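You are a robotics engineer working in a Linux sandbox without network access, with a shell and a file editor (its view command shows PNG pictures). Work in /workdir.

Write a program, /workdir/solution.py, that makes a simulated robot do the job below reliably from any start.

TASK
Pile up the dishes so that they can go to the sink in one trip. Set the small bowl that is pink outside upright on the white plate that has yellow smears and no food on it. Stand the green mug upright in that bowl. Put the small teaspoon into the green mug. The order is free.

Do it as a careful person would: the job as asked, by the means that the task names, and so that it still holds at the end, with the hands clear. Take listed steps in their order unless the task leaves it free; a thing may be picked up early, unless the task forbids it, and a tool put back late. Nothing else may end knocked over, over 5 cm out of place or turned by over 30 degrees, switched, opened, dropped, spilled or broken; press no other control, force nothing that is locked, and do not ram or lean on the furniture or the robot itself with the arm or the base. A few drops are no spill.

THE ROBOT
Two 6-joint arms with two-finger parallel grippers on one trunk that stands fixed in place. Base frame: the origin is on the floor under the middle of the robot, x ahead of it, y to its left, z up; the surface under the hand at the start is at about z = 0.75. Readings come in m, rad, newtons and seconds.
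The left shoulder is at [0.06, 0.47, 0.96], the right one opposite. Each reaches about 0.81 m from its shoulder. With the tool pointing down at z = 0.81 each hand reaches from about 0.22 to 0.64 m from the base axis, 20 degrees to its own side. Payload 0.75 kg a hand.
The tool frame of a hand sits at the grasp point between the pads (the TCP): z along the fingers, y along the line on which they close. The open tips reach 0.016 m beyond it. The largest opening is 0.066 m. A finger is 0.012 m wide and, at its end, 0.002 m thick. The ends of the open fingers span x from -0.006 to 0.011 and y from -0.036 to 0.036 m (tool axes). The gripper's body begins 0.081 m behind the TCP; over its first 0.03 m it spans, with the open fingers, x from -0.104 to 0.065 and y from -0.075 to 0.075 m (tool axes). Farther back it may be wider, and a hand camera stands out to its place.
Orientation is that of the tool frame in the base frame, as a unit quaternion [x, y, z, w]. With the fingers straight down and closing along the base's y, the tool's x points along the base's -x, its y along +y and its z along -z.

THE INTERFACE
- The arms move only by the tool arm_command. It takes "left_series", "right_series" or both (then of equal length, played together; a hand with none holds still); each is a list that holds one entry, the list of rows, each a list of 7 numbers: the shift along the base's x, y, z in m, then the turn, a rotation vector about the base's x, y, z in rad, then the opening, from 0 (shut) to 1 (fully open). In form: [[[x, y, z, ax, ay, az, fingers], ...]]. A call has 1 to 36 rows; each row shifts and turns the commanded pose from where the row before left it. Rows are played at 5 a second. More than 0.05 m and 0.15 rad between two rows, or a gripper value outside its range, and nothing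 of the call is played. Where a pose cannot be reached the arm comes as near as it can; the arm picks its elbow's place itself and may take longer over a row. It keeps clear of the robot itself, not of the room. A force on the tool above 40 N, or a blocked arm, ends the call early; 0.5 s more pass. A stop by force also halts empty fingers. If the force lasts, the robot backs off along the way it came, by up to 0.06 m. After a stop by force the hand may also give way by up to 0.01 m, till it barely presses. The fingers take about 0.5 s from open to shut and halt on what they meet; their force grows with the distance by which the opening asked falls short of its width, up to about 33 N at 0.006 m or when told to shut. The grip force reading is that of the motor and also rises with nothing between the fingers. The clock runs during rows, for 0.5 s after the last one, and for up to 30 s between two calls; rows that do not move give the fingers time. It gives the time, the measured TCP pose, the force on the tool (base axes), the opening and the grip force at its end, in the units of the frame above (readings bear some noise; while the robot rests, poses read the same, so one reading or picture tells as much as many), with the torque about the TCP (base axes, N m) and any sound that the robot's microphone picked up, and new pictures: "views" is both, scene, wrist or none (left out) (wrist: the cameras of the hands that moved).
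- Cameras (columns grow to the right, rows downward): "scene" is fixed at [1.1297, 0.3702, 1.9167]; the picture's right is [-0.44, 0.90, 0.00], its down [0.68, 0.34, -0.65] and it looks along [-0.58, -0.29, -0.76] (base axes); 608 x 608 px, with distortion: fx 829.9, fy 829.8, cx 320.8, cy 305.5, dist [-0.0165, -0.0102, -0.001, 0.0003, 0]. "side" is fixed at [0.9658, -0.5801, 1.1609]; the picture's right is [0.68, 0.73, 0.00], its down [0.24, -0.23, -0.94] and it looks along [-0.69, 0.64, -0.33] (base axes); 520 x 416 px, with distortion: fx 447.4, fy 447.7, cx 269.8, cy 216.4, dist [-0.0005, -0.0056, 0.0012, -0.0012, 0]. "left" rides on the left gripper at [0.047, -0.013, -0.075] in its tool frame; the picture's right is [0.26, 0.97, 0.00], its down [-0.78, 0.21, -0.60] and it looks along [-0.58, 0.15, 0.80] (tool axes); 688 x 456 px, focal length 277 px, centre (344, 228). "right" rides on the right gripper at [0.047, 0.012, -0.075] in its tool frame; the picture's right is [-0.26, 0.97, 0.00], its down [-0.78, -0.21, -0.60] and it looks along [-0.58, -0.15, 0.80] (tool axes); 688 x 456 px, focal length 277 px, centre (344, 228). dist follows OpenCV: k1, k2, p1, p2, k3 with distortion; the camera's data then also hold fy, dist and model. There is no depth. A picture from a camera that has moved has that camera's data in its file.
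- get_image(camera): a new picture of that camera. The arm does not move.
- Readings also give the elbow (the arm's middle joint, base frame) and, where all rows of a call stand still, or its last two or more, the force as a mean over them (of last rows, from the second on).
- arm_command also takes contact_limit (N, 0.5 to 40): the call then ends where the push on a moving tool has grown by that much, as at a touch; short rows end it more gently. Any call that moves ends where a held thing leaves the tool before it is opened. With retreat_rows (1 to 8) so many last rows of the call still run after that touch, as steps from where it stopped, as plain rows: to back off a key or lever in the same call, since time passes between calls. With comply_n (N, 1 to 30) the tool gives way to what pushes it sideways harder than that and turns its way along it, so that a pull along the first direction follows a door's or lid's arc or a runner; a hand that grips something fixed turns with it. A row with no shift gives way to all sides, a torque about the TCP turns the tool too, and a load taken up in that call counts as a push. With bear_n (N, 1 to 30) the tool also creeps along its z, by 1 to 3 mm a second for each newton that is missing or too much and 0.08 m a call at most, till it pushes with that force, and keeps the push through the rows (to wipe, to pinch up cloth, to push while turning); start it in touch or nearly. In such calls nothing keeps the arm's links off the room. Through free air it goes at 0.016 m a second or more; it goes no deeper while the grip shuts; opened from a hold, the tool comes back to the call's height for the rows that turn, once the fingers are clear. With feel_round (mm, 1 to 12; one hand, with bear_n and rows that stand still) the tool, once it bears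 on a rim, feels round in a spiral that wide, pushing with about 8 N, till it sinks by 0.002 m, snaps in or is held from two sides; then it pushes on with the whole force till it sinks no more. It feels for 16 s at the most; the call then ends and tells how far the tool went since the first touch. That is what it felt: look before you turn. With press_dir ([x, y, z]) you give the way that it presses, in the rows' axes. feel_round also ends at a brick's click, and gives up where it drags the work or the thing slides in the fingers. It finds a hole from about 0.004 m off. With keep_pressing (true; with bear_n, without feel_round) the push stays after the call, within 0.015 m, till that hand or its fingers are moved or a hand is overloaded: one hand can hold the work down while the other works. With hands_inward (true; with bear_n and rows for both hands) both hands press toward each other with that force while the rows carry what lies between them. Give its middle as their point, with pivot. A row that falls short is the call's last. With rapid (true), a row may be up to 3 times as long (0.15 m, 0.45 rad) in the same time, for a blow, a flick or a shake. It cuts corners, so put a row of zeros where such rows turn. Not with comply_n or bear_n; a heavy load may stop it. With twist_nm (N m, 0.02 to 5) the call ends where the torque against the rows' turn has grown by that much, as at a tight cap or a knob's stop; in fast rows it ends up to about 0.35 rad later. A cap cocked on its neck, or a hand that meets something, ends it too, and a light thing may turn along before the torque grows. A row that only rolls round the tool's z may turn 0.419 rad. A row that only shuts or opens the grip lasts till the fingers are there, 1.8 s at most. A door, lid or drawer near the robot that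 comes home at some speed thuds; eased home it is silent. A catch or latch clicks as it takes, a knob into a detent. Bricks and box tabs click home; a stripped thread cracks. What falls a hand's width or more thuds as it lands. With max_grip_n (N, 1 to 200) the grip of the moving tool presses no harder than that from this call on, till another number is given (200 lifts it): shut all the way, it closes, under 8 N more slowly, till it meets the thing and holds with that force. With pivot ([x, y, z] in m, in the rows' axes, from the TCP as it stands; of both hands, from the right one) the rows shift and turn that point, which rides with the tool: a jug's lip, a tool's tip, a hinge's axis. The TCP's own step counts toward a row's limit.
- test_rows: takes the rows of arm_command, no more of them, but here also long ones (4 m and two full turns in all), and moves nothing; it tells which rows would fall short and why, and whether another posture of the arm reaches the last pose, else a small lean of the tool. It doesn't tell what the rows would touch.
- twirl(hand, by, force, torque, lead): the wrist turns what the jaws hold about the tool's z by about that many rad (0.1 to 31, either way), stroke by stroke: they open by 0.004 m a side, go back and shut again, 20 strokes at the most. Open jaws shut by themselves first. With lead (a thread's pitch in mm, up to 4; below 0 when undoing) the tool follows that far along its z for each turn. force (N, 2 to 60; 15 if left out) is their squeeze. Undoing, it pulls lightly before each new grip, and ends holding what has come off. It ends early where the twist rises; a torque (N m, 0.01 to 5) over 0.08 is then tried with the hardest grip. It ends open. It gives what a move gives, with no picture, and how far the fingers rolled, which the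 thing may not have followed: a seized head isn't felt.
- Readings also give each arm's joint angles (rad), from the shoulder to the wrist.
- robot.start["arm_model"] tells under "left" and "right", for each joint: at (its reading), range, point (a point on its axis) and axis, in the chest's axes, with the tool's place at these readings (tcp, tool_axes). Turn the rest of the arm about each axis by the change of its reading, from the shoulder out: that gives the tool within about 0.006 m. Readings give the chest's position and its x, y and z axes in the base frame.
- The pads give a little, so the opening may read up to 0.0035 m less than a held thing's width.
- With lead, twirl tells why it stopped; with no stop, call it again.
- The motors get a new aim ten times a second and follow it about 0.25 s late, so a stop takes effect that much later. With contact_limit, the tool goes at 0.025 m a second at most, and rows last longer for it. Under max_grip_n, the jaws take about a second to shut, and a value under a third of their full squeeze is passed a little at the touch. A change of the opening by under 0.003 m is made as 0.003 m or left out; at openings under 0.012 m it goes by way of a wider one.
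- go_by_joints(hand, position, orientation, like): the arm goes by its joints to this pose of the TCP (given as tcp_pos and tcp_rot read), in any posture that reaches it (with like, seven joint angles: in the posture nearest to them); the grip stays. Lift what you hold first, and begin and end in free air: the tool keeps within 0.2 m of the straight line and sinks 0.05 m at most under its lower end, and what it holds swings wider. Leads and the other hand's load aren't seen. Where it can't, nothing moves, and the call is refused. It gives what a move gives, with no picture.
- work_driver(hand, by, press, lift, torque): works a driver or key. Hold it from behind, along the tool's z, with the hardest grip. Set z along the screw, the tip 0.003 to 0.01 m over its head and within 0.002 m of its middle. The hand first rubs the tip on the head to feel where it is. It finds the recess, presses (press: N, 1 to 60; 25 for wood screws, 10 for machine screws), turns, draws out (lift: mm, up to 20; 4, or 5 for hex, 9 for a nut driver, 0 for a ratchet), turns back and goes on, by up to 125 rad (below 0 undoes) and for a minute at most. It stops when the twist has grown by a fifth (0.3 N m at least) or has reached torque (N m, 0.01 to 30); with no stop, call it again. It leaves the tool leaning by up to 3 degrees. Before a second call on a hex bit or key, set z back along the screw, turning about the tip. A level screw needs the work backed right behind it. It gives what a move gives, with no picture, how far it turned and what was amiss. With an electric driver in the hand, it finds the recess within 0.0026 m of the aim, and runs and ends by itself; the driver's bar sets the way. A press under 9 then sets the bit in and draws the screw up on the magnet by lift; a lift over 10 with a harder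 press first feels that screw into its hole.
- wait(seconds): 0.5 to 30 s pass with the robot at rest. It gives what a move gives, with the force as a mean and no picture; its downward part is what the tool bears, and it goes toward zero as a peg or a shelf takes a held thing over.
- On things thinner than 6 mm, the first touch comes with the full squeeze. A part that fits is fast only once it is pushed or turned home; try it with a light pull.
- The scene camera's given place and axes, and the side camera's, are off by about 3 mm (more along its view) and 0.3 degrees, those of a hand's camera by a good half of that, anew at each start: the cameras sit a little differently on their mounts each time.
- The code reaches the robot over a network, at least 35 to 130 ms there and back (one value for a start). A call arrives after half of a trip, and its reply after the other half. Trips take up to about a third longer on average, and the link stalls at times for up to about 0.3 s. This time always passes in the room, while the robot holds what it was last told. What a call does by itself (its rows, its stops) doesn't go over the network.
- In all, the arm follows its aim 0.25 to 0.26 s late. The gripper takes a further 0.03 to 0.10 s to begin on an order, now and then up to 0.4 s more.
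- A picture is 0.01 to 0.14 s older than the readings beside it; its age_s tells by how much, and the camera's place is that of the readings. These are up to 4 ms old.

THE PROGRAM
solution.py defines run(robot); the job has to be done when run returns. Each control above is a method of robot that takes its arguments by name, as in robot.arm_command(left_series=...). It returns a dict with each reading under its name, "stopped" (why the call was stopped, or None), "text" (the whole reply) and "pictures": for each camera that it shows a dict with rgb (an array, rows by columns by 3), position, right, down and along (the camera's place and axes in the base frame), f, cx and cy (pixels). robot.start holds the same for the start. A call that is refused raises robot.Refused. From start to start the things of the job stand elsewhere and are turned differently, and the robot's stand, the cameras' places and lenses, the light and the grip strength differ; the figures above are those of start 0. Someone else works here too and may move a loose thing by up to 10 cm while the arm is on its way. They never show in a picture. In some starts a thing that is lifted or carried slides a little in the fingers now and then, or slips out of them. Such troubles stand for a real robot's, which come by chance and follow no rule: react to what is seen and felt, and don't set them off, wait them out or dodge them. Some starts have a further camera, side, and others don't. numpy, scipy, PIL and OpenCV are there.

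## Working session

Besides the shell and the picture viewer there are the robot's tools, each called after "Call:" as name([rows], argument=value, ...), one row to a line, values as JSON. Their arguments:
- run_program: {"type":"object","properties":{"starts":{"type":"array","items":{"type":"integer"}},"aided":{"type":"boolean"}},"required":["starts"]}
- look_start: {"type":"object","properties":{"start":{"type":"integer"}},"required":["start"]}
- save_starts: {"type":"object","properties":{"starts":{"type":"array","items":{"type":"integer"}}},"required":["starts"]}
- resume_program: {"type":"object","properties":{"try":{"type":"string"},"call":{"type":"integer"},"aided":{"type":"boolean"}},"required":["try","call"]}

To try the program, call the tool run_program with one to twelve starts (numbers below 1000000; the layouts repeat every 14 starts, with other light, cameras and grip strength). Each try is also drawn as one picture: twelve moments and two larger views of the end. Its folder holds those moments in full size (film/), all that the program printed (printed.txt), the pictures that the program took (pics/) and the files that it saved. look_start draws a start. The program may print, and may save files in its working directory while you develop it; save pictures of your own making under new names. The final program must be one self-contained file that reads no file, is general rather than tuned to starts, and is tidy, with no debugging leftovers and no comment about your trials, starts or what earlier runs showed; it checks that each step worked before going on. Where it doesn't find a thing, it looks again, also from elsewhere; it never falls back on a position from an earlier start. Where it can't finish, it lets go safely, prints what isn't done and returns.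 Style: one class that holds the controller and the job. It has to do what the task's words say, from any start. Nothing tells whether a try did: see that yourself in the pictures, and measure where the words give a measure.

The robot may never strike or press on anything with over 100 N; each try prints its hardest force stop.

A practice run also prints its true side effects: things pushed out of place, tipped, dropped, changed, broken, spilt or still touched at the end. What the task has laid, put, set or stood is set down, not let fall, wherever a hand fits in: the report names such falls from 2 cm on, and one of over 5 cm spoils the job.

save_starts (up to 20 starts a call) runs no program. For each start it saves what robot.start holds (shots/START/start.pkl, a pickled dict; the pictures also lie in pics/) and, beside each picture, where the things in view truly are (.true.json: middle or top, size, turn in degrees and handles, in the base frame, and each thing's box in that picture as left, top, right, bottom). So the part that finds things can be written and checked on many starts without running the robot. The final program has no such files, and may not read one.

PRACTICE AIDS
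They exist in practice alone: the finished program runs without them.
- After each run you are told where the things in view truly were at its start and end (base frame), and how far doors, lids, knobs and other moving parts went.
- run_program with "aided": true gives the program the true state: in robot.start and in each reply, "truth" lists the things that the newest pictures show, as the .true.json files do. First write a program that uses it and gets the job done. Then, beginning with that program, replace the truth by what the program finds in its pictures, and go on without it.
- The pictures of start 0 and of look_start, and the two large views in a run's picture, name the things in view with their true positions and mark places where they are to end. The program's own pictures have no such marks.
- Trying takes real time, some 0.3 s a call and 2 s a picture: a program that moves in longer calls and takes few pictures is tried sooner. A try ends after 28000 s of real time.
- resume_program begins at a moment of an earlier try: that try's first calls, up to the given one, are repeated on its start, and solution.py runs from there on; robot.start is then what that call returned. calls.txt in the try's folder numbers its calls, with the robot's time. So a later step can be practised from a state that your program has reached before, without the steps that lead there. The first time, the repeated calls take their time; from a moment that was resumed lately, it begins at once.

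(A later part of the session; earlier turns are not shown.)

```bash
cd /workdir && cat src/a_head.py
```

```text
"""Pile up the dishes: the pink bowl on the smeared plate, the green mug in the
bowl, the teaspoon in the mug.

Poses are 4x4 matrices in the base frame. A thing's frame has its origin under
its middle, z up, and x toward the mug's handle or the spoon's head.
"""
from contextlib import suppress
from types import SimpleNamespace

import cv2
import numpy as np
from scipy.linalg import block_diag
from scipy.ndimage import map_coordinates
from scipy.spatial.transform import Rotation

TABLE = 0.75
HANDS = ('left', 'right')
UP = np.array([0.0, 0.0, 1.0])
WORK_AREA = ((0.14, 0.86), (-0.66, 0.56))
SPOON_AREA = ((0.22, 0.8), (-0.55, 0.5))
LEVEL = (0.01, 0.01, 1e-5, 1e-5, 1e-5, 1e-5)

# The round things. Going outward over the rim, at radius `ring` and height
# `rim`, the picture turns to `colour`. `wall` lists heights and radii of the
# coloured outside.
ROUND = {
    'plate': SimpleNamespace(colour='dark', ring=0.0905, rim=0.0245, radius=0.0925, height=0.028, floor=0.005, wall=None),
    'bowl': SimpleNamespace(colour='pink', ring=0.0655, rim=0.0605, radius=0.0675, height=0.062, floor=0.018, wall=np.array(
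        [[0.008, 0.031], [0.014, 0.040], [0.022, 0.048], [0.030, 0.055], [0.040, 0.061], [0.050, 0.065], [0.061, 0.067]])),
    'mug': SimpleNamespace(colour='green', ring=0.0363, rim=0.0935, radius=0.039, height=0.095, floor=0.010, wall=np.array(
        [[0.003, 0.038], [0.030, 0.038], [0.050, 0.038], [0.065, 0.038], [0.080, 0.038], [0.093, 0.038]])),
    'cup': SimpleNamespace(colour='dark', ring=0.038, rim=0.091, radius=0.042, height=0.095, wall=None),
}
# The teaspoon as it lies: place along it, half width and height.
SPOON = np.array([[-0.070, 0.0, 0.004], [-0.069, 0.003, 0.004], [-0.066, 0.0045, 0.004], [-0.060, 0.0047, 0.004],
                  [-0.045, 0.004, 0.005], [-0.010, 0.0028, 0.009], [0.016, 0.002, 0.013], [0.022, 0.003, 0.012],
                  [0.027, 0.008, 0.011], [0.034, 0.0125, 0.010], [0.045, 0.0145, 0.009], [0.057, 0.012, 0.009],
                  [0.066, 0.007, 0.010], [0.070, 0.0, 0.010]])
SPOON_HEAD = np.array([0.045, 0.0, 0.009])
# The middle of the mug's handle, as distance from the axis and height.
HANDLE = np.array([[0.046, 0.082], [0.056, 0.080], [0.065, 0.073], [0.071, 0.062],
                   [0.071, 0.050], [0.065, 0.039], [0.056, 0.032], [0.046, 0.029]])


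# ------------------------------------------------------------------ geometry

def pose(position=(0.0, 0.0, 0.0), rotation=None):
    """Poses from positions and rotation matrices; both may be stacks."""
    position = np.asarray(position, float)
    rotation = np.eye(3) if rotation is None else np.asarray(rotation, float)
    out = np.zeros(np.broadcast_shapes(position.shape[:-1], rotation.shape[:-2]) + (4, 4))
    out[..., :3, :3], out[..., :3, 3], out[..., 3, 3] = rotation, position, 1.0
    return out


def turn(vector):
    """Rotation matrices from rotation vectors."""
    vector = np.asarray(vector, float)
    return Rotation.from_rotvec(vector.reshape(-1, 3)).as_matrix().reshape(vector.shape + (3,))


def about(axis, angle):
    """Rotation matrices about 'x', 'y' or 'z'."""
    return turn(np.asarray(angle, float)[..., None] * np.eye(3)['xyz'.index(axis)])


def turn_between(first, second):
    """The rotation vector, in base axes, that leads from one pose to another."""
    return Rotation.from_matrix(second[..., :3, :3] @ np.swapaxes(first[..., :3, :3], -1, -2)).as_rotvec()


def nudged(frame, change):
    """A pose shifted by change[:3] and turned about its origin by change[3:]."""
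    change = np.asarray(change, float)
    return pose(frame[..., :3, 3] + change[..., :3], turn(change[..., 3:]) @ frame[..., :3, :3])


def stepped(change):
    """Poses from shifts and from turns about x, then y, then z."""
    return pose(change[..., :3], about('z', change[..., 5]) @ about('y', change[..., 4]) @ about('x', change[..., 3]))


def shifted(frame, shift):
    return pose(frame[..., :3, 3] + shift, frame[..., :3, :3])


def placed(frame, points):
    """Points of a frame (or of a stack of frames) in base coordinates."""
    return points @ np.swapaxes(frame[..., :3, :3], -1, -2) + frame[..., None, :3, 3]


def unit(vector):
    return vector / (np.linalg.norm(vector, axis=-1, keepdims=True) + 1e-12)


def heading(angle):
    angle = np.asarray(angle, float)
    return np.stack([np.cos(angle), np.sin(angle), np.zeros_like(angle)], -1)


def grid(*axes):
    """All combinations of the given values, one per row."""
    return np.stack(np.meshgrid(*axes, indexing='ij'), -1).reshape(-1, len(axes))


def circle(count):
    return np.arange(count) * 2 * np.pi / count


def tilt_of(frame):
    return np.degrees(np.arccos(np.clip(frame[2, 2], -1, 1)))


def yaw_of(frame):
    return np.arctan2(frame[1, 0], frame[0, 0])


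def levelled(frame, height=TABLE):
    return pose((*frame[:2, 3], height), about('z', yaw_of(frame)))


def apart(first, second):
    """Level distance between the origins of two poses."""
    return np.linalg.norm(first[..., :2, 3] - second[..., :2, 3], axis=-1)
```

```bash
cd /workdir && cat src/b_vision.py
```

```text
# -------------------------------------------------------------------- vision

def project(view, points, camera=None):
    """Pixel columns and rows of base points; far outside for points behind."""
    camera = view.camera if camera is None else camera
    local = (points - camera[..., None, :3, 3]) @ camera[..., :3, :3]
    depth = np.maximum(local[..., 2], 1e-4)
    x, y = local[..., 0] / depth, local[..., 1] / depth
    if view.dist is not None:
        k1, k2, p1, p2, k3 = view.dist
        r2 = np.minimum(x * x + y * y, 2.0)
        k = 1 + r2 * (k1 + r2 * (k2 + r2 * k3))
        x, y = (x * k + 2 * p1 * x * y + p2 * (r2 + 2 * x * x),
                y * k + p1 * (r2 + 2 * y * y) + 2 * p2 * x * y)
    return np.stack([view.fx * x + view.cx - 0.5, view.fy * y + view.cy - 0.5], -1)


def pixel_index(view, pixels):
    """Nearest rows and columns; what lies outside falls on the hidden border."""
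    rows, columns = view.clear.shape
    return (np.clip(pixels[..., 1] + 0.5, 0, rows - 1).astype(np.intp),
            np.clip(pixels[..., 0] + 0.5, 0, columns - 1).astype(np.intp))


def disc(radius):
    return cv2.getStructuringElement(cv2.MORPH_ELLIPSE, (2 * radius + 1,) * 2)


def make_view(picture, cast=None, on_hand=False):
    """A picture with its camera, as colour maps relative to the table's own colour."""
    axes = np.array([picture['right'], picture['down'], picture['along']], float).T
    view = SimpleNamespace(
        camera=pose(picture['position'], Rotation.from_matrix(axes).as_matrix()),
        fx=picture['f'], fy=picture.get('fy', picture['f']), cx=picture['cx'], cy=picture['cy'],
        dist=picture.get('dist'), on_hand=on_hand, votes={})
    rgb = cv2.GaussianBlur(np.asarray(picture['rgb'], np.float32), (0, 0), 0.6)
    view.clear = np.zeros(rgb.shape[:2], bool)
    view.clear[2:-2, 2:-2] = True

    index = pixel_index(view, project(view, grid(np.arange(0.24, 0.8, 0.01), np.arange(-0.4, 0.4, 0.01), [TABLE])))
    table = rgb[index][view.clear[index]]
    if len(table) < 200:
        table = rgb.reshape(-1, 3)[::29]
    bright = table.mean(1)
    table = table[bright >= 0.55 * np.percentile(bright, 90)]
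    view.cast = np.median(table / (table.mean(1, keepdims=True) + 1e-3), 0) if cast is None else cast
    red, green, blue = cv2.split(rgb / (view.cast * max(np.median(table.mean(1)), 20.0)).astype(np.float32))

    total = red + green + blue + 0.25
    view.light = (red + green + blue) / 3
    view.maps = {'dark': -0.4 * np.log(total / 3),
                 'pink': np.clip(np.minimum(red + blue - 2 * green, 2 * (red - green)) / total, 0, 1),
                 'green': np.clip((green - np.maximum(red, blue)) / total, 0, 1),
                 'yellow': (np.minimum(red, green) - blue) / total,
                 'brown': np.minimum(red - green, green - blue) / total,
                 'teal': (np.minimum(green, blue) - red) / total}
    view.painted = {'pink': view.maps['pink'] > 0.08, 'green': view.maps['green'] > 0.06}
    black = (view.light < 0.3) & ~view.painted['pink'] & ~view.painted['green']
    if on_hand:
        # The fingers reach no higher into the picture than this.
        black[:int(view.cy - 0.34 * view.fy)] = False
    black = cv2.morphologyEx(black.astype(np.uint8), cv2.MORPH_OPEN, disc(3))
    _, labels, sizes, _ = cv2.connectedComponentsWithStats(black)
    robot = sizes[:, cv2.CC_STAT_AREA] > 4000
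    robot[labels[~view.clear]], robot[0] = True, False
    view.clear &= cv2.dilate(robot[labels].astype(np.uint8), disc(3)) == 0
    view.open_to = {'pink': view.clear & ~view.painted['green'], 'green': view.clear & ~view.painted['pink']}
    view.open_to['dark'] = view.open_to['pink'] & view.open_to['green']
    return view


def without(view, hidden):
    return SimpleNamespace(**{**vars(view), 'open_to': {colour: mask & ~hidden for colour, mask in view.open_to.items()}})


def behind(view, things, margin=2):
    """The view without the pixels that these round things cover."""
    for name, frame in things.items():
        view = without(view, silhouette(view, name, frame, margin))
    return view


def within_bowl(view, frame):
    """The view without the bowl's own wall, which hides the foot of what stands in it."""
    opening = covered(view, placed(frame, rim_points('bowl', 40) * (0.9, 0.9, 1)))
    return without(view, silhouette(view, 'bowl', frame, 2) & ~opening)


def edge_votes(view, colour, slack):
    """Per direction (16) and pixel: does the colour rise that way within `slack` pixels?"""
    if (colour, slack) not in view.votes:
        across = cv2.Sobel(view.maps[colour], cv2.CV_32F, 1, 0) / 4
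        down = cv2.Sobel(view.maps[colour], cv2.CV_32F, 0, 1) / 4
        size = np.hypot(across, down) + 1e-6
        low, high = (0.03, 0.09) if colour == 'dark' else (0.012, 0.035)
        strength = np.clip((size - low) / (high - low), 0, 1) * view.clear
        layers = []
        for angle in circle(16):
            agreement = (across * np.float32(np.cos(angle)) + down * np.float32(np.sin(angle))) / size
            layer = strength * np.clip((agreement - 0.85) / 0.1, 0, 1)
            layers.append(cv2.dilate((255 * layer).astype(np.uint8), disc(slack)))
        view.votes[colour, slack] = np.stack(layers)
    return view.votes[colour, slack]


def rim_points(name, count):
    return ROUND[name].ring * heading(circle(count)) + ROUND[name].rim * UP


def outward(pixels):
    """Normals of a projected rim that is seen from its open side."""
    along = np.roll(pixels, -1, -2) - np.roll(pixels, 1, -2)
    return unit(np.stack([-along[..., 1], along[..., 0]], -1))


def wall_points(name, count):
    """Points on the coloured outside, and their normals."""
    height, radius = ROUND[name].wall.T
    around = heading(circle(count))[:, None]
    normals = unit(around - np.gradient(radius, height)[:, None] * UP)
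    return (radius[:, None] * around + height[:, None] * UP).reshape(-1, 3), normals.reshape(-1, 3)


def rim_votes(view, name, frames, slack, camera, count):
    """For points round a rim: whether its edge shows there, whether they are in sight, and their pixels."""
    shape = ROUND[name]
    pixels = project(view, placed(frames, rim_points(name, count)), camera)
    normals, index = outward(pixels), pixel_index(view, pixels)
    direction = np.round(np.arctan2(normals[..., 1], normals[..., 0]) * 8 / np.pi).astype(np.intp) % 16
    layers = edge_votes(view, shape.colour, slack)
    votes = layers[(direction, *index)]
    if name == 'cup':
        votes = np.maximum(votes, layers[((direction + 8) % 16, *index)])
    return votes / 255, view.open_to[shape.colour][index], pixels


def evidence(view, name, frames, slack, camera=None, count=32):
    """How well a view bears out a round thing at these poses: about 0.5 and more
    where it is, 0 where it is out of sight, below 0 where it is not."""
    shape = ROUND[name]
    camera = view.camera if camera is None else camera
    open_to = view.open_to[shape.colour]
    eye = np.einsum('...ji,...j->...i', frames[..., :3, :3], camera[..., :3, 3] - frames[..., :3, 3])
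    sees_inside = eye[..., 2] > shape.rim
    votes, in_sight, _ = rim_votes(view, name, frames, slack, camera, count)
    score = sees_inside * (in_sight * (votes - 0.3)).mean(-1)
    if shape.wall is None:
        return score

    painted = view.painted[shape.colour]
    index = pixel_index(view, project(view, placed(frames, rim_points(name, 12) * (0.8, 0.8, 1)), camera))
    score = score - sees_inside * painted[index].mean(-1)
    points, normals = wall_points(name, count // 2)
    facing = np.maximum((unit(eye[..., None, :] - points) * normals).sum(-1) - 0.2, 0)
    index = pixel_index(view, project(view, placed(frames, points), camera))
    agreed = (facing * open_to[index] * (2 * painted[index] - 1)).sum(-1)
    return score + 0.6 * agreed / (facing.sum(-1) + 0.01 * len(points))


def outline(view, name, frame, camera, count=96):
    """Points of a thing that show as edges, and the way in which its colour rises there."""
    shape = ROUND[name]
    points = rim_points(name, count)
    normals = outward(project(view, placed(frame, points), camera))
    if (camera[:3, 3] - frame[:3, 3]) @ frame[:3, 2] < shape.rim:
        points, normals = points[:0], normals[:0]
    if shape.wall is None:
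        return points, normals
    wall = wall_points(name, 60)[0]
    pixels = np.clip(project(view, placed(frame, wall), camera), -1e4, 1e4).astype(np.float32)
    hull = cv2.convexHull(pixels, returnPoints=False)[:, 0]
    points, normals = [points], [normals]
    for first, second in zip(hull, np.roll(hull, -1)):
        along = pixels[second] - pixels[first]
        if min(wall[first, 2], wall[second, 2]) < shape.wall[-1, 0]:
            pieces = int(np.linalg.norm(wall[second] - wall[first]) / 0.004) + 1
            points.append(wall[first] + (np.arange(pieces)[:, None] + 0.5) / pieces * (wall[second] - wall[first]))
            normals.append(np.tile(unit(np.array([-along[1], along[0]])), (pieces, 1)))
    return np.concatenate(points), np.concatenate(normals)


def edge_offsets(view, colour, pixels, normals, reach):
    """How far along the normals the real edges lie, in pixels, with weights."""
    steps = np.arange(-reach - 1, reach + 1.01, 0.25)
    line = np.clip(pixels[:, None] + steps[:, None] * normals[:, None], -9, 9999)
    profile = map_coordinates(view.maps[colour], [line[..., 1], line[..., 0]], order=1)
    rise, steps = profile[:, 8:] - profile[:, :-8], steps[4:-4]
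    best = (np.minimum(rise, 0.1) * np.exp(-0.5 * (steps / reach) ** 2) + rise).argmax(1)
    each = np.arange(len(pixels))
    usable = view.open_to[colour][pixel_index(view, line[each, best + 4])] & (best > 0) & (best < len(steps) - 1)
    return steps[best], usable * np.clip((rise[each, best] - 0.015) / 0.05, 0, 1)


def fit_outlines(sightings, start, information, reaches=(7, 5, 4, 3, 2, 2)):
    """Robust least squares on the things' edges; gives the unknowns and their covariance.

    sightings(x) lists (view, name, thing's pose, camera's pose) for the unknowns
    x, which have a prior of zero with the given information matrix.
    """
    x = np.array(start, float)
    for reach in reaches:
        seen = sightings(x)
        outlines = [outline(*sighting) for sighting in seen]

        def drawn(changed):
            return [project(view, placed(frame, points), camera)
                    for (view, _, frame, camera), (points, _) in zip(changed, outlines)]

        pixels = drawn(seen)
        found = [edge_offsets(view, ROUND[name].colour, at, normals, reach)
                 for (view, name, _, _), at, (_, normals) in zip(seen, pixels, outlines)]
        offsets, weights = (np.concatenate(part) for part in zip(*found))
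        pixels, normals = np.concatenate(pixels), np.concatenate([normals for _, normals in outlines])
        slopes = np.array([((np.concatenate(drawn(sightings(x + change))) - pixels) * normals).sum(1) / 1e-5
                           for change in 1e-5 * np.eye(len(x))]).T * (weights > 0)[:, None]
        step = np.zeros(len(x))
        for spread in np.array([1.0, 0.8, 0.6, 0.6, 0.6]) * reach:
            trust = 0.15 * weights / (1 + ((offsets - slopes @ step) / spread) ** 2) ** 2
            total = slopes.T @ (slopes * trust[:, None]) + information
            step = np.linalg.solve(total, slopes.T @ (trust * offsets) - information @ x)
        x += step
    return x, np.linalg.inv(total)


def peaks(frames, scores, least, distance, most=6):
    """The best scoring poses that lie at least `distance` apart."""
    found, scores = [], scores.copy()
    while len(found) < most and scores.max() >= least:
        best = scores.argmax()
        found.append((frames[best], scores[best]))
        scores[apart(frames, frames[best]) < distance] = -np.inf
    return found


def best_poses(view, name, frames, step):
    """Those of the poses, about `step` apart, that a view bears out best."""
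    distance = np.linalg.norm(view.camera[:3, 3] - frames[:, :3, 3].mean(0) - ROUND[name].rim * UP)
    slack = int(np.clip(np.round(0.75 * step * view.fx / distance), 2, 7))
    scores = [evidence(view, name, part, slack) for part in np.array_split(frames, len(frames) // 4000 + 1)]
    return peaks(frames, np.concatenate(scores), 0.15, ROUND[name].radius)


def refined(view, name, frame, freedom):
    """A pose fitted to one view, within the given spreads, and its evidence."""
    change, _ = fit_outlines(lambda x: [(view, name, nudged(frame, x), view.camera)], np.zeros(6),
                             np.diag(1 / np.square(freedom)), (5, 3, 2))
    frame = nudged(frame, change)
    return frame, evidence(view, name, frame, 2, count=80)


def plate_marks(view, frame):
    """How yellow a plate's smears are, and what share of its well is covered by food."""
    spots = grid(*[np.arange(-0.085, 0.086, 0.003)] * 2)
    radius = np.linalg.norm(spots, axis=1)
    index = pixel_index(view, project(view, placed(frame, np.c_[spots, np.interp(radius, (0.05, 0.07), (0.008, 0.025))])))
    shown = view.open_to['dark'][index] & (view.maps['teal'][index] < 0.04)
    yellow = view.maps['yellow'][index][shown & (radius < 0.085)]
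    brown = view.maps['brown'][index][shown & (radius < 0.055)]
    if len(yellow) < 1200 or len(brown) < 400:
        return 0.0, 0.0
    return np.percentile(yellow, 90) - np.percentile(yellow, 30), np.mean(brown > 0.05)


def covered(view, points, margin=0):
    """The pixels within the hull of these points."""
    pixels = project(view, points)
    mask = np.zeros(view.clear.shape, np.uint8)
    if np.abs(pixels).max() < 2e4:
        cv2.fillConvexPoly(mask, cv2.convexHull(np.round(pixels).astype(np.int32)), 1)
    return cv2.dilate(mask, disc(margin)) > 0


def silhouette(view, name, frame, margin=0):
    """The pixels that a round thing covers, without any handle."""
    shape = ROUND[name]
    points = rim_points(name, 40) * (shape.radius / shape.ring, shape.radius / shape.ring, 1)
    points = np.r_[points, points * (1, 1, 0.5) if shape.wall is None else wall_points(name, 40)[0]]
    return covered(view, placed(frame, points), margin)


def handle_evidence(view, frame):
    """For each of 72 turns of the mug about its axis, how well a view shows the handle there."""
    points = placed(frame @ pose(rotation=about('z', circle(72))), np.insert(HANDLE, 1, 0.0, axis=1))
    index = pixel_index(view, project(view, points))
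    telling = view.open_to['green'] & ~silhouette(view, 'mug', frame, 2)
    return (telling[index] * (2 * view.painted['green'][index] - 1)).mean(-1)


def spoon_points(along, across, margin=0.0):
    """Points of the spoon: `across` runs from -1 to 1 over its width plus a margin."""
    along, across = grid(along, across).T
    half = np.interp(along, SPOON[:, 0], SPOON[:, 1]) + margin
    return np.c_[along, across * half, np.interp(along, SPOON[:, 0], SPOON[:, 2])]


def spoon_evidence(view, frames, grain, slack=0, head_only=False):
    """How well a view shows glinting metal against a plain ground at these poses (up to 1).

    `grain` is the number of pixels over which a sharp edge changes.
    """
    shade = view.maps['dark']
    if ('metal', grain, slack) not in view.votes:
        view.votes['metal', grain, slack] = (cv2.dilate(shade, disc(slack)),
                                             cv2.morphologyEx(shade, cv2.MORPH_GRADIENT, disc(grain)))
    darkest, glint = view.votes['metal', grain, slack]

    def at(points):
        return pixel_index(view, project(view, placed(frames, points)))

    ring = SPOON_HEAD + 0.031 * heading(circle(12))
    ground = at(ring if head_only else np.r_[spoon_points(np.arange(-0.07, 0.071, 0.014), (-1, 1), 0.010),
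                                             spoon_points((-0.080, 0.079), (-1, 0, 1))])
    level = np.median(shade[ground], -1)[..., None]

    def odd(values):
        return np.clip((np.abs(values - level) - 0.05) / 0.11, 0, 1)

    def metal(index):
        shown = view.open_to['dark'][index]
        return (odd(darkest[index]) * shown).mean(-1) * np.clip(glint[index] * shown / 0.12, 0, 1).mean(-1)

    clutter = np.where(view.open_to['dark'][ground], odd(shade[ground]), 0.6).mean(-1)
    head = metal(at(spoon_points(np.arange(0.032, 0.068, 0.008), (-0.75, 0, 0.75))))
    if head_only:
        return head - 1.3 * clutter
    return np.sqrt(head * metal(at(spoon_points(np.arange(-0.067, 0.026, 0.005), (-0.5, 0.5))))) - 1.3 * clutter


def find_spoons(view, area):
    """Spoon-like poses on the table within an area, with their evidence, best first."""
    head = pose(-SPOON_HEAD * (1, 0, 0))
    spots = pose(grid(np.arange(*area[0], 0.006), np.arange(*area[1], 0.006), [TABLE]))
    distance = np.linalg.norm(view.camera[:3, 3] - spots[:, :3, 3].mean(0))
    grain = int(np.clip(np.round(0.0025 * view.fx / distance), 2, 6))
    found = []
    for spot, _ in peaks(spots, spoon_evidence(view, spots @ head, grain, 1, head_only=True), 0.1, 0.02, most=10):
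        moves = grid(*[(-0.005, 0.0, 0.005)] * 2, [0.0], [0.0], [0.0], circle(90))
        frames = nudged(spot, moves) @ head
        frame = frames[spoon_evidence(view, frames, grain, grain).argmax()]
        for step in (0.002, 0.001):
            moves = grid(*[np.arange(-2, 3) * step] * 2, [0.0], [0.0], [0.0], np.arange(-2, 3) * step * 15)
            scores = spoon_evidence(view, nudged(frame, moves), grain)
            frame = nudged(frame, moves[np.argsort(scores)[-6:]].mean(0))
        found.append((frame, scores.max()))
    return sorted(found, key=lambda item: -item[1])


def edges_along(view, pixels, along, slack):
    """The votes for edges that run the given way at these pixels: those that darken to one side, and to the other."""
    direction = np.round(np.arctan2(along[..., 0], -along[..., 1]) * 8 / np.pi).astype(np.intp) % 8
    layers, index = edge_votes(view, 'dark', slack), pixel_index(view, pixels)
    return layers[(direction, *index)] / 255, layers[(direction + 8, *index)] / 255


def spoon_edges(view, frames, slack):
    """For the spoon at these poses, the pixels of its outline that show as a sharp edge, and those in sight."""
    corners = np.r_[SPOON, SPOON[-2::-1] * (1, -1, 1)]
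    way = np.r_[0.0, np.cumsum(np.linalg.norm(np.diff(corners, axis=0), axis=1))]
    points = np.stack([np.interp(np.arange(0, way[-1], 0.003), way, values) for values in corners.T], -1)
    pixels = project(view, placed(frames, points))
    along = np.roll(pixels, -1, -2) - np.roll(pixels, 1, -2)
    lengths = np.linalg.norm(along, axis=-1).clip(0, 30) / 2 * view.open_to['dark'][pixel_index(view, pixels)]
    return (lengths * np.maximum(*edges_along(view, pixels, along, slack))).sum(-1), lengths.sum(-1)


def searched(score, start, covariance):
    """The best scoring values within a prior, found by ever narrower sampling round the best so far."""
    random, root = np.random.default_rng(0), np.linalg.cholesky(covariance)
    best = np.zeros((1, len(start)))
    for scale, slack, count in ((1.3, 7, 2400), (0.5, 4, 900), (0.3, 4, 500), (0.17, 2, 400), (0.09, 2, 400)):
        steps = scale * random.standard_normal((count, len(start)))
        tries = np.r_[best, best[random.integers(len(best), size=count)] + steps]
        best = tries[np.argsort(0.005 * np.square(tries).sum(1) - score(start + tries @ root.T, slack))[:16]]
    return start + root @ best[:4].mean(0)


def best_pose(score, frames, spreads):
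    """The best scoring of the poses frames(x), for unknowns x with these spreads."""
    return frames(searched(lambda x, slack: score(frames(x), slack), np.zeros(len(spreads)), np.diag(np.square(spreads))))


def fitted_spoon(view, frame, spreads):
    """The spoon's pose near a guess as a close view shows it, or None if its outline does not show."""
    def score(frames, slack):
        shown, in_sight = spoon_edges(view, frames, slack)
        return (shown - 0.5 * in_sight) / 400

    frame = best_pose(score, lambda x: frame @ stepped(x), spreads)
    shown, in_sight = spoon_edges(view, frame, 2)
    return frame if shown > max(0.7 * in_sight, 180) else None


def spoon_contrast(view, change, frames, slack=0):
    """How much of a spoon's length stands out at these poses as a narrow strip in a map of change (up to 1)."""
    along = np.arange(-0.068, 0.0681, 0.004)
    head = np.interp(along, (0.02, 0.035), (0, 1))
    pixels = project(view, placed(frames, spoon_points(along, (0, 1)) - 0.003 * np.repeat(head, 2)[:, None] * UP))
    middle, side = pixels[..., ::2, :], pixels[..., 1::2, :]
    span = middle[..., -1:, :] - middle[..., :1, :]
    normal = unit(span) @ np.array([[0.0, 1.0], [-1.0, 0.0]])
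    scale = view.fx / np.linalg.norm(frames[..., None, :3, 3] - view.camera[:3, 3], axis=-1)
    half = np.maximum(np.abs(((side - middle) * normal).sum(-1)), (0.001 + 0.004 * head) * scale) + 3 + slack

    def at(picture, way):
        return map_coordinates(picture, np.moveaxis(middle + way * half[..., None] * normal, -1, 0)[::-1], order=1)

    on = at(cv2.dilate(change, disc(slack + 1)), 0)
    strip = np.clip((on - np.maximum(at(change, -1), at(change, 1))) / 0.12, 0, 1)
    length = np.linalg.norm(span, axis=-1) / (scale * np.ptp(along))
    return np.average(length * strip - 0.4 * np.clip(1 - on / 0.1, 0, 1), -1, 1 + 2 * head)


def side_on(view, frames):
    """1 where a camera sees a hanging spoon from the side, 0 where it faces the camera."""
    return np.abs((unit((view.camera[:3, 3] - frames[..., :3, 3]) * (1, 1, 0)) * frames[..., :3, 1]).sum(-1))


def swung_spoon(view, backdrop, tool, guess):
    """The pose of the hanging spoon if it has clearly swung in the fingers, else None.
    `backdrop` is an earlier view of the same camera."""
    change = np.abs(view.maps['dark'] - backdrop.maps['dark'])
    along = (placed(tool, 0.012 * UP[None])[0] - guess[:3, 3]) @ guess[:3, 0]
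    pinch = pose((along, 0.0, np.interp(along, SPOON[:, 0], SPOON[:, 2])))

    def fit(swing):
        spreads = np.array([0.005, 0.004, 0.004, 0.15, swing, 0.03])
        frame = best_pose(lambda frames, slack: spoon_contrast(view, change, frames, (slack - 1) // 2),
                          lambda x: guess @ pinch @ stepped(np.clip(x, -2.5 * spreads, 2.5 * spreads)) @ np.linalg.inv(pinch),
                          spreads)
        return frame, spoon_contrast(view, change, frame)

    frame, score = fit(0.25)
    return frame if side_on(view, tool) > 0.4 and score > max(fit(0.03)[1] + 0.1, 0.3) else None


def spoon_stands_in(view, mug):
    """Whether, seen from above, a thin strip runs from the mug's floor up across its plain inside."""
    side, aside, back = grid(circle(90), np.arange(-0.018, 0.019, 0.006), (0.01, 0.025)).T
    tips = aside[:, None] * heading(side + np.pi / 2) - back[:, None] * heading(side) + ROUND['mug'].floor * UP
    rims = 0.033 * heading(side) + ROUND['mug'].height * UP
    pixels = project(view, placed(mug, tips[:, None] + np.linspace(0.4, 0.95, 24)[:, None] * (rims - tips)[:, None]))
    along = pixels[:, -1:] - pixels[:, :1]
    strips = np.minimum(*edges_along(view, pixels, along, 4)).mean(1)
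    return (strips * (np.linalg.norm(along[:, 0], axis=1) > 25)).max() > 0.45


def shows(view, name, frame, slack=3):
    """Whether a view bears out a round thing at this pose, as far as it is in sight."""
    votes, in_sight, pixels = rim_votes(view, name, frame, slack, view.camera, 120)
    lengths = in_sight * np.linalg.norm(np.roll(pixels, 1, 0) - pixels, axis=1).clip(0, 30)
    return (lengths @ votes > max(120, 0.5 * lengths.sum())
            or evidence(view, name, frame, slack, count=80) > max(0.08, 0.35 * in_sight.mean()))


def on_level(area, step, height=TABLE):
    return pose(grid(np.arange(*area[0], step), np.arange(*area[1], step), [height]))


def around(frame, reach):
    return [(middle - reach, middle + reach) for middle in frame[:2, 3]]


def find_round(view, name, area, height=TABLE):
    """Poses of round things of a kind that stand in an area, with their evidence, best first."""
    found = [refined(view, name, frame, LEVEL) for frame, _ in best_poses(view, name, on_level(area, 0.005, height), 0.005)]
    return sorted(found, key=lambda item: -item[1])


def find_painted(view, painted, radius, height, distance):
    """Places on the table above which a body of this size and paint shows."""
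    spots = on_level(WORK_AREA, radius / 2)
    body = np.concatenate([radius * heading(circle(6)) + level * UP for level in np.linspace(0, height, 4)])
    index = pixel_index(view, project(view, placed(spots, body)))
    scores = np.where(view.clear[index], 2.0 * painted[index] - 1, 0).mean(-1)
    return [frame for frame, _ in peaks(spots, scores, 0.3, distance, most=3)]


def find_clutter(view):
    """The other things on the table, as upright cylinders."""
    plates = [frame for frame, score in find_round(view, 'plate', WORK_AREA) if score > 0.2]
    for frame in plates:
        view = behind(view, {'plate': frame}, 5)
    cups = [frame for frame, score in find_round(view, 'cup', WORK_AREA) if score > 0.4]
    jugs = find_painted(view, (view.maps['teal'] > 0.05) & ~view.painted['green'], 0.04, 0.12, 0.15)
    trifles = find_painted(view, view.painted['pink'] & view.open_to['pink'], 0.012, 0.02, 0.08)
    kinds = ((plates, 0.1, 0.045), (cups, 0.05, 0.1), (jugs, 0.1, 0.24), (trifles, 0.05, 0.035))
    return np.reshape([[*frame[:2, 3], radius, TABLE + height] for frames, radius, height in kinds for frame in frames], (-1, 4)), view


def bare(view, spots, radius):
    """Whether the table round these spots is in sight and free of sharp edges."""
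    marked = (cv2.morphologyEx(view.maps['dark'], cv2.MORPH_GRADIENT, disc(1)) > 0.14) | ~view.open_to['dark']
    points = grid(*[np.arange(-radius, radius, 0.004)] * 2, [0.0])
    points = points[np.linalg.norm(points, axis=1) < radius]
    return marked[pixel_index(view, project(view, placed(spots, points)))].sum(-1) < 5


def unseen(view, points):
    """Whether points are as low as a cup's rim, at places where a cup would not be fully in the picture."""
    pixels = project(view, points)
    return (points[..., 2] < TABLE + 0.125) & ((pixels < 15) | (pixels > np.subtract(view.clear.shape[::-1], 15))).any(-1)
```

```bash
cd /workdir && cat src/c_arms.py
```

```text
# ---------------------------------------------------------------------- arms

SHOULDER = {'left': np.array([0.06, 0.47, 0.96]), 'right': np.array([0.06, -0.47, 0.96])}
UPPER_ARM, FOREARM, HAND, FULL_GAP = np.array([0.0595, 0.0, 0.3]), 0.3, 0.2, 0.066
CAMERA = np.array([0.047, 0.0, -0.075])
PARKED = np.array([0.0, -0.55, 1.95, 0.0, 1.74, 0.0])


def forward(hand, joints):
    """Tool poses from the angles of waist, shoulder, elbow, forearm, wrist and hand."""
    waist, shoulder, elbow, roll, wrist, spin = np.moveaxis(joints, -1, 0)
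    forearm = about('z', waist) @ about('y', shoulder + elbow)
    tool = forearm @ about('z', roll) @ about('y', wrist) @ about('z', spin)
    return pose(SHOULDER[hand] + about('z', waist) @ about('y', shoulder) @ UPPER_ARM
                + FOREARM * forearm[..., 2] + HAND * tool[..., 2], tool)


def inverse(hand, tools):
    """Joint angles for tool poses, with the elbow up and the wrist bent down."""
    x, y, z = np.moveaxis(tools[..., :3, 3] - HAND * tools[..., :3, 2] - SHOULDER[hand], -1, 0)
    upper = np.linalg.norm(UPPER_ARM)
    span = np.clip(np.sqrt(x * x + y * y + z * z), 0.05, upper + FOREARM - 0.001)
    waist, slope = np.arctan2(y, x), np.arctan2(np.hypot(x, y), z)
    shoulder = (slope - np.arccos((upper ** 2 + span ** 2 - FOREARM ** 2) / (2 * upper * span))
                - np.arctan2(UPPER_ARM[0], UPPER_ARM[2]))
    forearm = slope + np.arccos((FOREARM ** 2 + span ** 2 - upper ** 2) / (2 * FOREARM * span))
    rest = np.swapaxes(about('z', waist) @ about('y', forearm), -1, -2) @ tools[..., :3, :3]
    return np.stack([waist, shoulder, forearm - shoulder, np.arctan2(rest[..., 1, 2], rest[..., 0, 2]),
                     np.arccos(np.clip(rest[..., 2, 2], -1, 1)), np.arctan2(rest[..., 2, 1], -rest[..., 2, 0])], -1)


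def wrist_reach(joints):
    """Level distance of the wrist from the shoulder."""
    shoulder, elbow = joints[..., 1], joints[..., 2]
    return UPPER_ARM[0] * np.cos(shoulder) + UPPER_ARM[2] * np.sin(shoulder) + FOREARM * np.sin(shoulder + elbow)


def strain(joints):
    """How near postures come to the arm's limits: 0 is easy, 1 is the most to be planned for."""
    waist, shoulder, elbow, roll, wrist, spin = np.moveaxis(joints, -1, 0)
    measures = ((np.abs(waist), 1.3, 1.7), (shoulder, 1.05, 1.18), (elbow, 0.8, 0.42), (np.abs(roll), 2.0, 2.7),
                (wrist, 0.6, 0.28), (wrist, 1.85, 2.05), (np.abs(spin), 2.3, 2.8), (wrist_reach(joints), 0.24, 0.17))
    return np.max([(value - easy) / (most - easy) for value, easy, most in measures], 0).clip(0)


def stretch(joints):
    """0 for a bent arm, 1 and more for one so straight that it is clumsy and its friction reads as a large force."""
    return np.maximum(1.0 - joints[..., 2], 0.0) / 0.4


def lead(joints, sliding):
    """How far the motors' aim lies beyond the joints, against sag and against
    friction in the way (-1 to 1) in which each joint last slid."""
    reach = wrist_reach(joints)
    beyond = np.array([0.004, 0.002, 0.005, 0.003, 0.003, 0.003]) * sliding
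    beyond[..., 1] += reach * (0.028 * sliding[..., 1] - 0.05)
    return beyond


def paced(hand, path, speed):
    """A joint path cut into steps of up to `speed` metres that begin and end gently."""
    steps = np.maximum(np.linalg.norm(np.diff(forward(hand, path)[:, :3, 3], axis=0), axis=1),
                       0.25 * np.abs(np.diff(path, axis=0)).max(1))
    way = np.r_[0.0, np.cumsum(steps * (1 + stretch(path[1:]) ** 2))]
    time = np.linspace(0, 1, int(1.5 * way[-1] / speed) + 3)
    return np.stack([np.interp(way[-1] * time ** 2 * (3 - 2 * time), way, joint) for joint in path.T], -1)


def straight(start, goal, count=12):
    """Poses on the straight way from one pose to another."""
    change = np.r_[goal[:3, 3] - start[:3, 3], turn_between(start, goal)]
    return nudged(start, np.linspace(0, 1, count)[:, None] * change)


# ------------------------------------------------------------ room and grasps

# The hand as points of the tool frame: its body with camera and wrist, and its fingers.
BODY = np.r_[grid(np.linspace(-0.104, 0.065, 5), np.linspace(-0.075, 0.075, 5), [-0.081]),
             grid((-0.104, 0.075), (-0.075, 0.075), [-0.115]), grid([0.06], (-0.03, 0.03), [-0.062]),
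             grid((-0.05, 0.05), (-0.05, 0.05), [-0.2])]
FINGERS = np.r_[grid((-0.007, 0.007), (-0.025, 0.025), [0.016]), grid((-0.013, 0.013), (-0.036, 0.036), [-0.02]),
                grid((-0.02, 0.02), (-0.05, 0.05), [-0.055])]
TIPS = grid((-0.004, 0.004), (-0.5, 0.5), [0.016])
# Obstacles are upright cylinders: x, y, radius and height of the top.
TABLE_TOP = np.array([[0.0, 0.0, 9.0, TABLE]])
MAST = np.array([[0.0, 0.0, 0.07, 2.0]])
SUPPORT = {'bowl': 'plate', 'mug': 'bowl', 'spoon': 'mug'}
# The mug's handle reaches over the bowl's rim, so the mug stands off the bowl's middle.
MUG_SEAT = pose((-0.01, 0.0, 0.0))
MOST_MOVES = 12
HOLDING_GAP, ROLLED_GAP = 0.0007, 0.003
HOVER = {'bowl': 0.05, 'mug': 0.05, 'spoon': 0.028}
OPEN_GAP = {'bowl': 0.05, 'mug': 0.042, 'spoon': 0.034}


def cylinders(name, frame):
    """A thing as obstacles."""
    if name == 'spoon':
        parts = np.array([[along, 0.0, 0.014, 0.012] for along in (-0.06, -0.03, 0.0, 0.03, 0.058)])
    else:
        parts = np.array([[0.0, 0.0, ROUND[name].height, ROUND[name].radius]] + [[0.06, 0.0, 0.088, 0.018]] * (name == 'mug'))
    tops = placed(frame, parts[:, :3])
    return np.c_[tops[:, :2], parts[:, 3], tops[:, 2]]


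def underside(name):
    """Points of a thing that meet an obstacle first."""
    if name == 'spoon':
        return spoon_points(SPOON[:, 0], (-1, 1))
    wall = wall_points(name, 14)[0].reshape(14, -1, 3)[:, ::3].reshape(-1, 3)
    return np.r_[wall, np.insert(HANDLE[3:], 1, 0.0, axis=1)] if name == 'mug' else wall


def gaps(points, obstacles):
    """How far points lie beside and above each obstacle."""
    beside = np.hypot(points[..., None, 0] - obstacles[:, 0], points[..., None, 1] - obstacles[:, 1]) - obstacles[:, 2]
    return beside, points[..., None, 2] - obstacles[:, 3]


def clearance(points, obstacles):
    return np.maximum(*gaps(points, obstacles)).min((-2, -1))


def rise_over(points, obstacles, margin):
    """How far each set of points has to rise to clear the obstacles by a margin."""
    beside, above = gaps(points, obstacles)
    return np.where(beside < margin, margin - above, 0.0).max((-2, -1)).clip(0)


def ramped(rises, positions, slope=1.5):
    """Rises along a way, begun and ended early enough to be taken at a slope."""
    way = np.r_[0.0, np.cumsum(np.linalg.norm(np.diff(positions, axis=0), axis=1))]
    return (rises - slope * np.abs(way[:, None] - way)).max(1)


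def grasps(name):
    """Ways to pinch a thing, as tool poses in its frame, and what each costs."""
    down = pose(rotation=about('y', np.pi))
    if name == 'spoon':
        along, roll, pitch, flip = grid((-0.05, -0.034, -0.005, 0.045), np.radians([-20, -10, 0, 10, 20]),
                                        np.radians(np.arange(-45, 46, 9)), (0.0, np.pi)).T
        tools = (pose(along[:, None] * (1, 0, 0) + 0.002 * UP, about('x', roll) @ about('y', pitch) @ about('z', flip))
                 @ down @ pose((0.0, 0.0, -0.016)))
        return tools, (pitch / 0.8) ** 2 + (roll / 0.2) ** 2 + np.interp(along, (-0.05, -0.034, 0.045), (1.5, 0.0, 4.0))
    slants = np.radians([10, 20, 30, 35, 40, 45, 50, 54])
    side, pitch, flip = grid(circle(24) if name == 'bowl' else circle(24)[4:-3], np.r_[0, slants, -slants], (0.0, np.pi)).T
    # The more the fingers slant along the curved wall, the less deep they can lie flat on it.
    lean, deepest = (np.radians(20), 0.014) if name == 'bowl' else (0.0, 0.02)
    depth = np.minimum(deepest, np.interp(np.degrees(np.abs(pitch)), (25, 40, 50, 55), (0.02, 0.013, 0.007, 0.005)))
    rim = pose((ROUND[name].radius - 0.002, 0.0, ROUND[name].height), about('y', lean) @ about('z', np.pi / 2))
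    tools = pose(rotation=about('z', side)) @ rim @ pose(-depth[:, None] * UP, about('y', pitch) @ about('z', flip)) @ down
    return tools, (pitch / 0.7) ** 2 + (pitch / 0.7) ** 8


def overlap(name, hold):
    """How far the fingertips reach down over a dish's rim."""
    return ROUND[name].height - placed(hold, TIPS * (1, 0, 1))[:, 2].mean() if name in ROUND else 0.0


def raised(tools, distance):
    """Tool poses moved upward within the plane between the pads."""
    closing = tools[..., :3, 1]
    return shifted(tools, distance * unit(UP - closing * closing[..., 2:]))


def standing_off(tools):
    """Where the hand stands to look at what it is about to take or has let go."""
    return shifted(raised(tools, 0.03), -0.04 * tools[..., :3, 2])


def resting_poses(name, support):
    """The poses in which a thing may be left on or in its support."""
    turns = pose(support[:3, 3] + ROUND[SUPPORT[name]].floor * support[:3, 2], about('z', circle(24)))
    if name != 'spoon':
        return turns @ MUG_SEAT if name == 'mug' else turns
    leans = np.radians([-18, 18])
    head_down = pose(np.c_[0.01 * np.sign(leans), 0 * leans, 0 * leans], about('y', np.pi / 2 - leans))
    return (turns[:, None] @ head_down @ pose(-SPOON[-1] * (1, 0, 1))).reshape(-1, 4, 4)
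```

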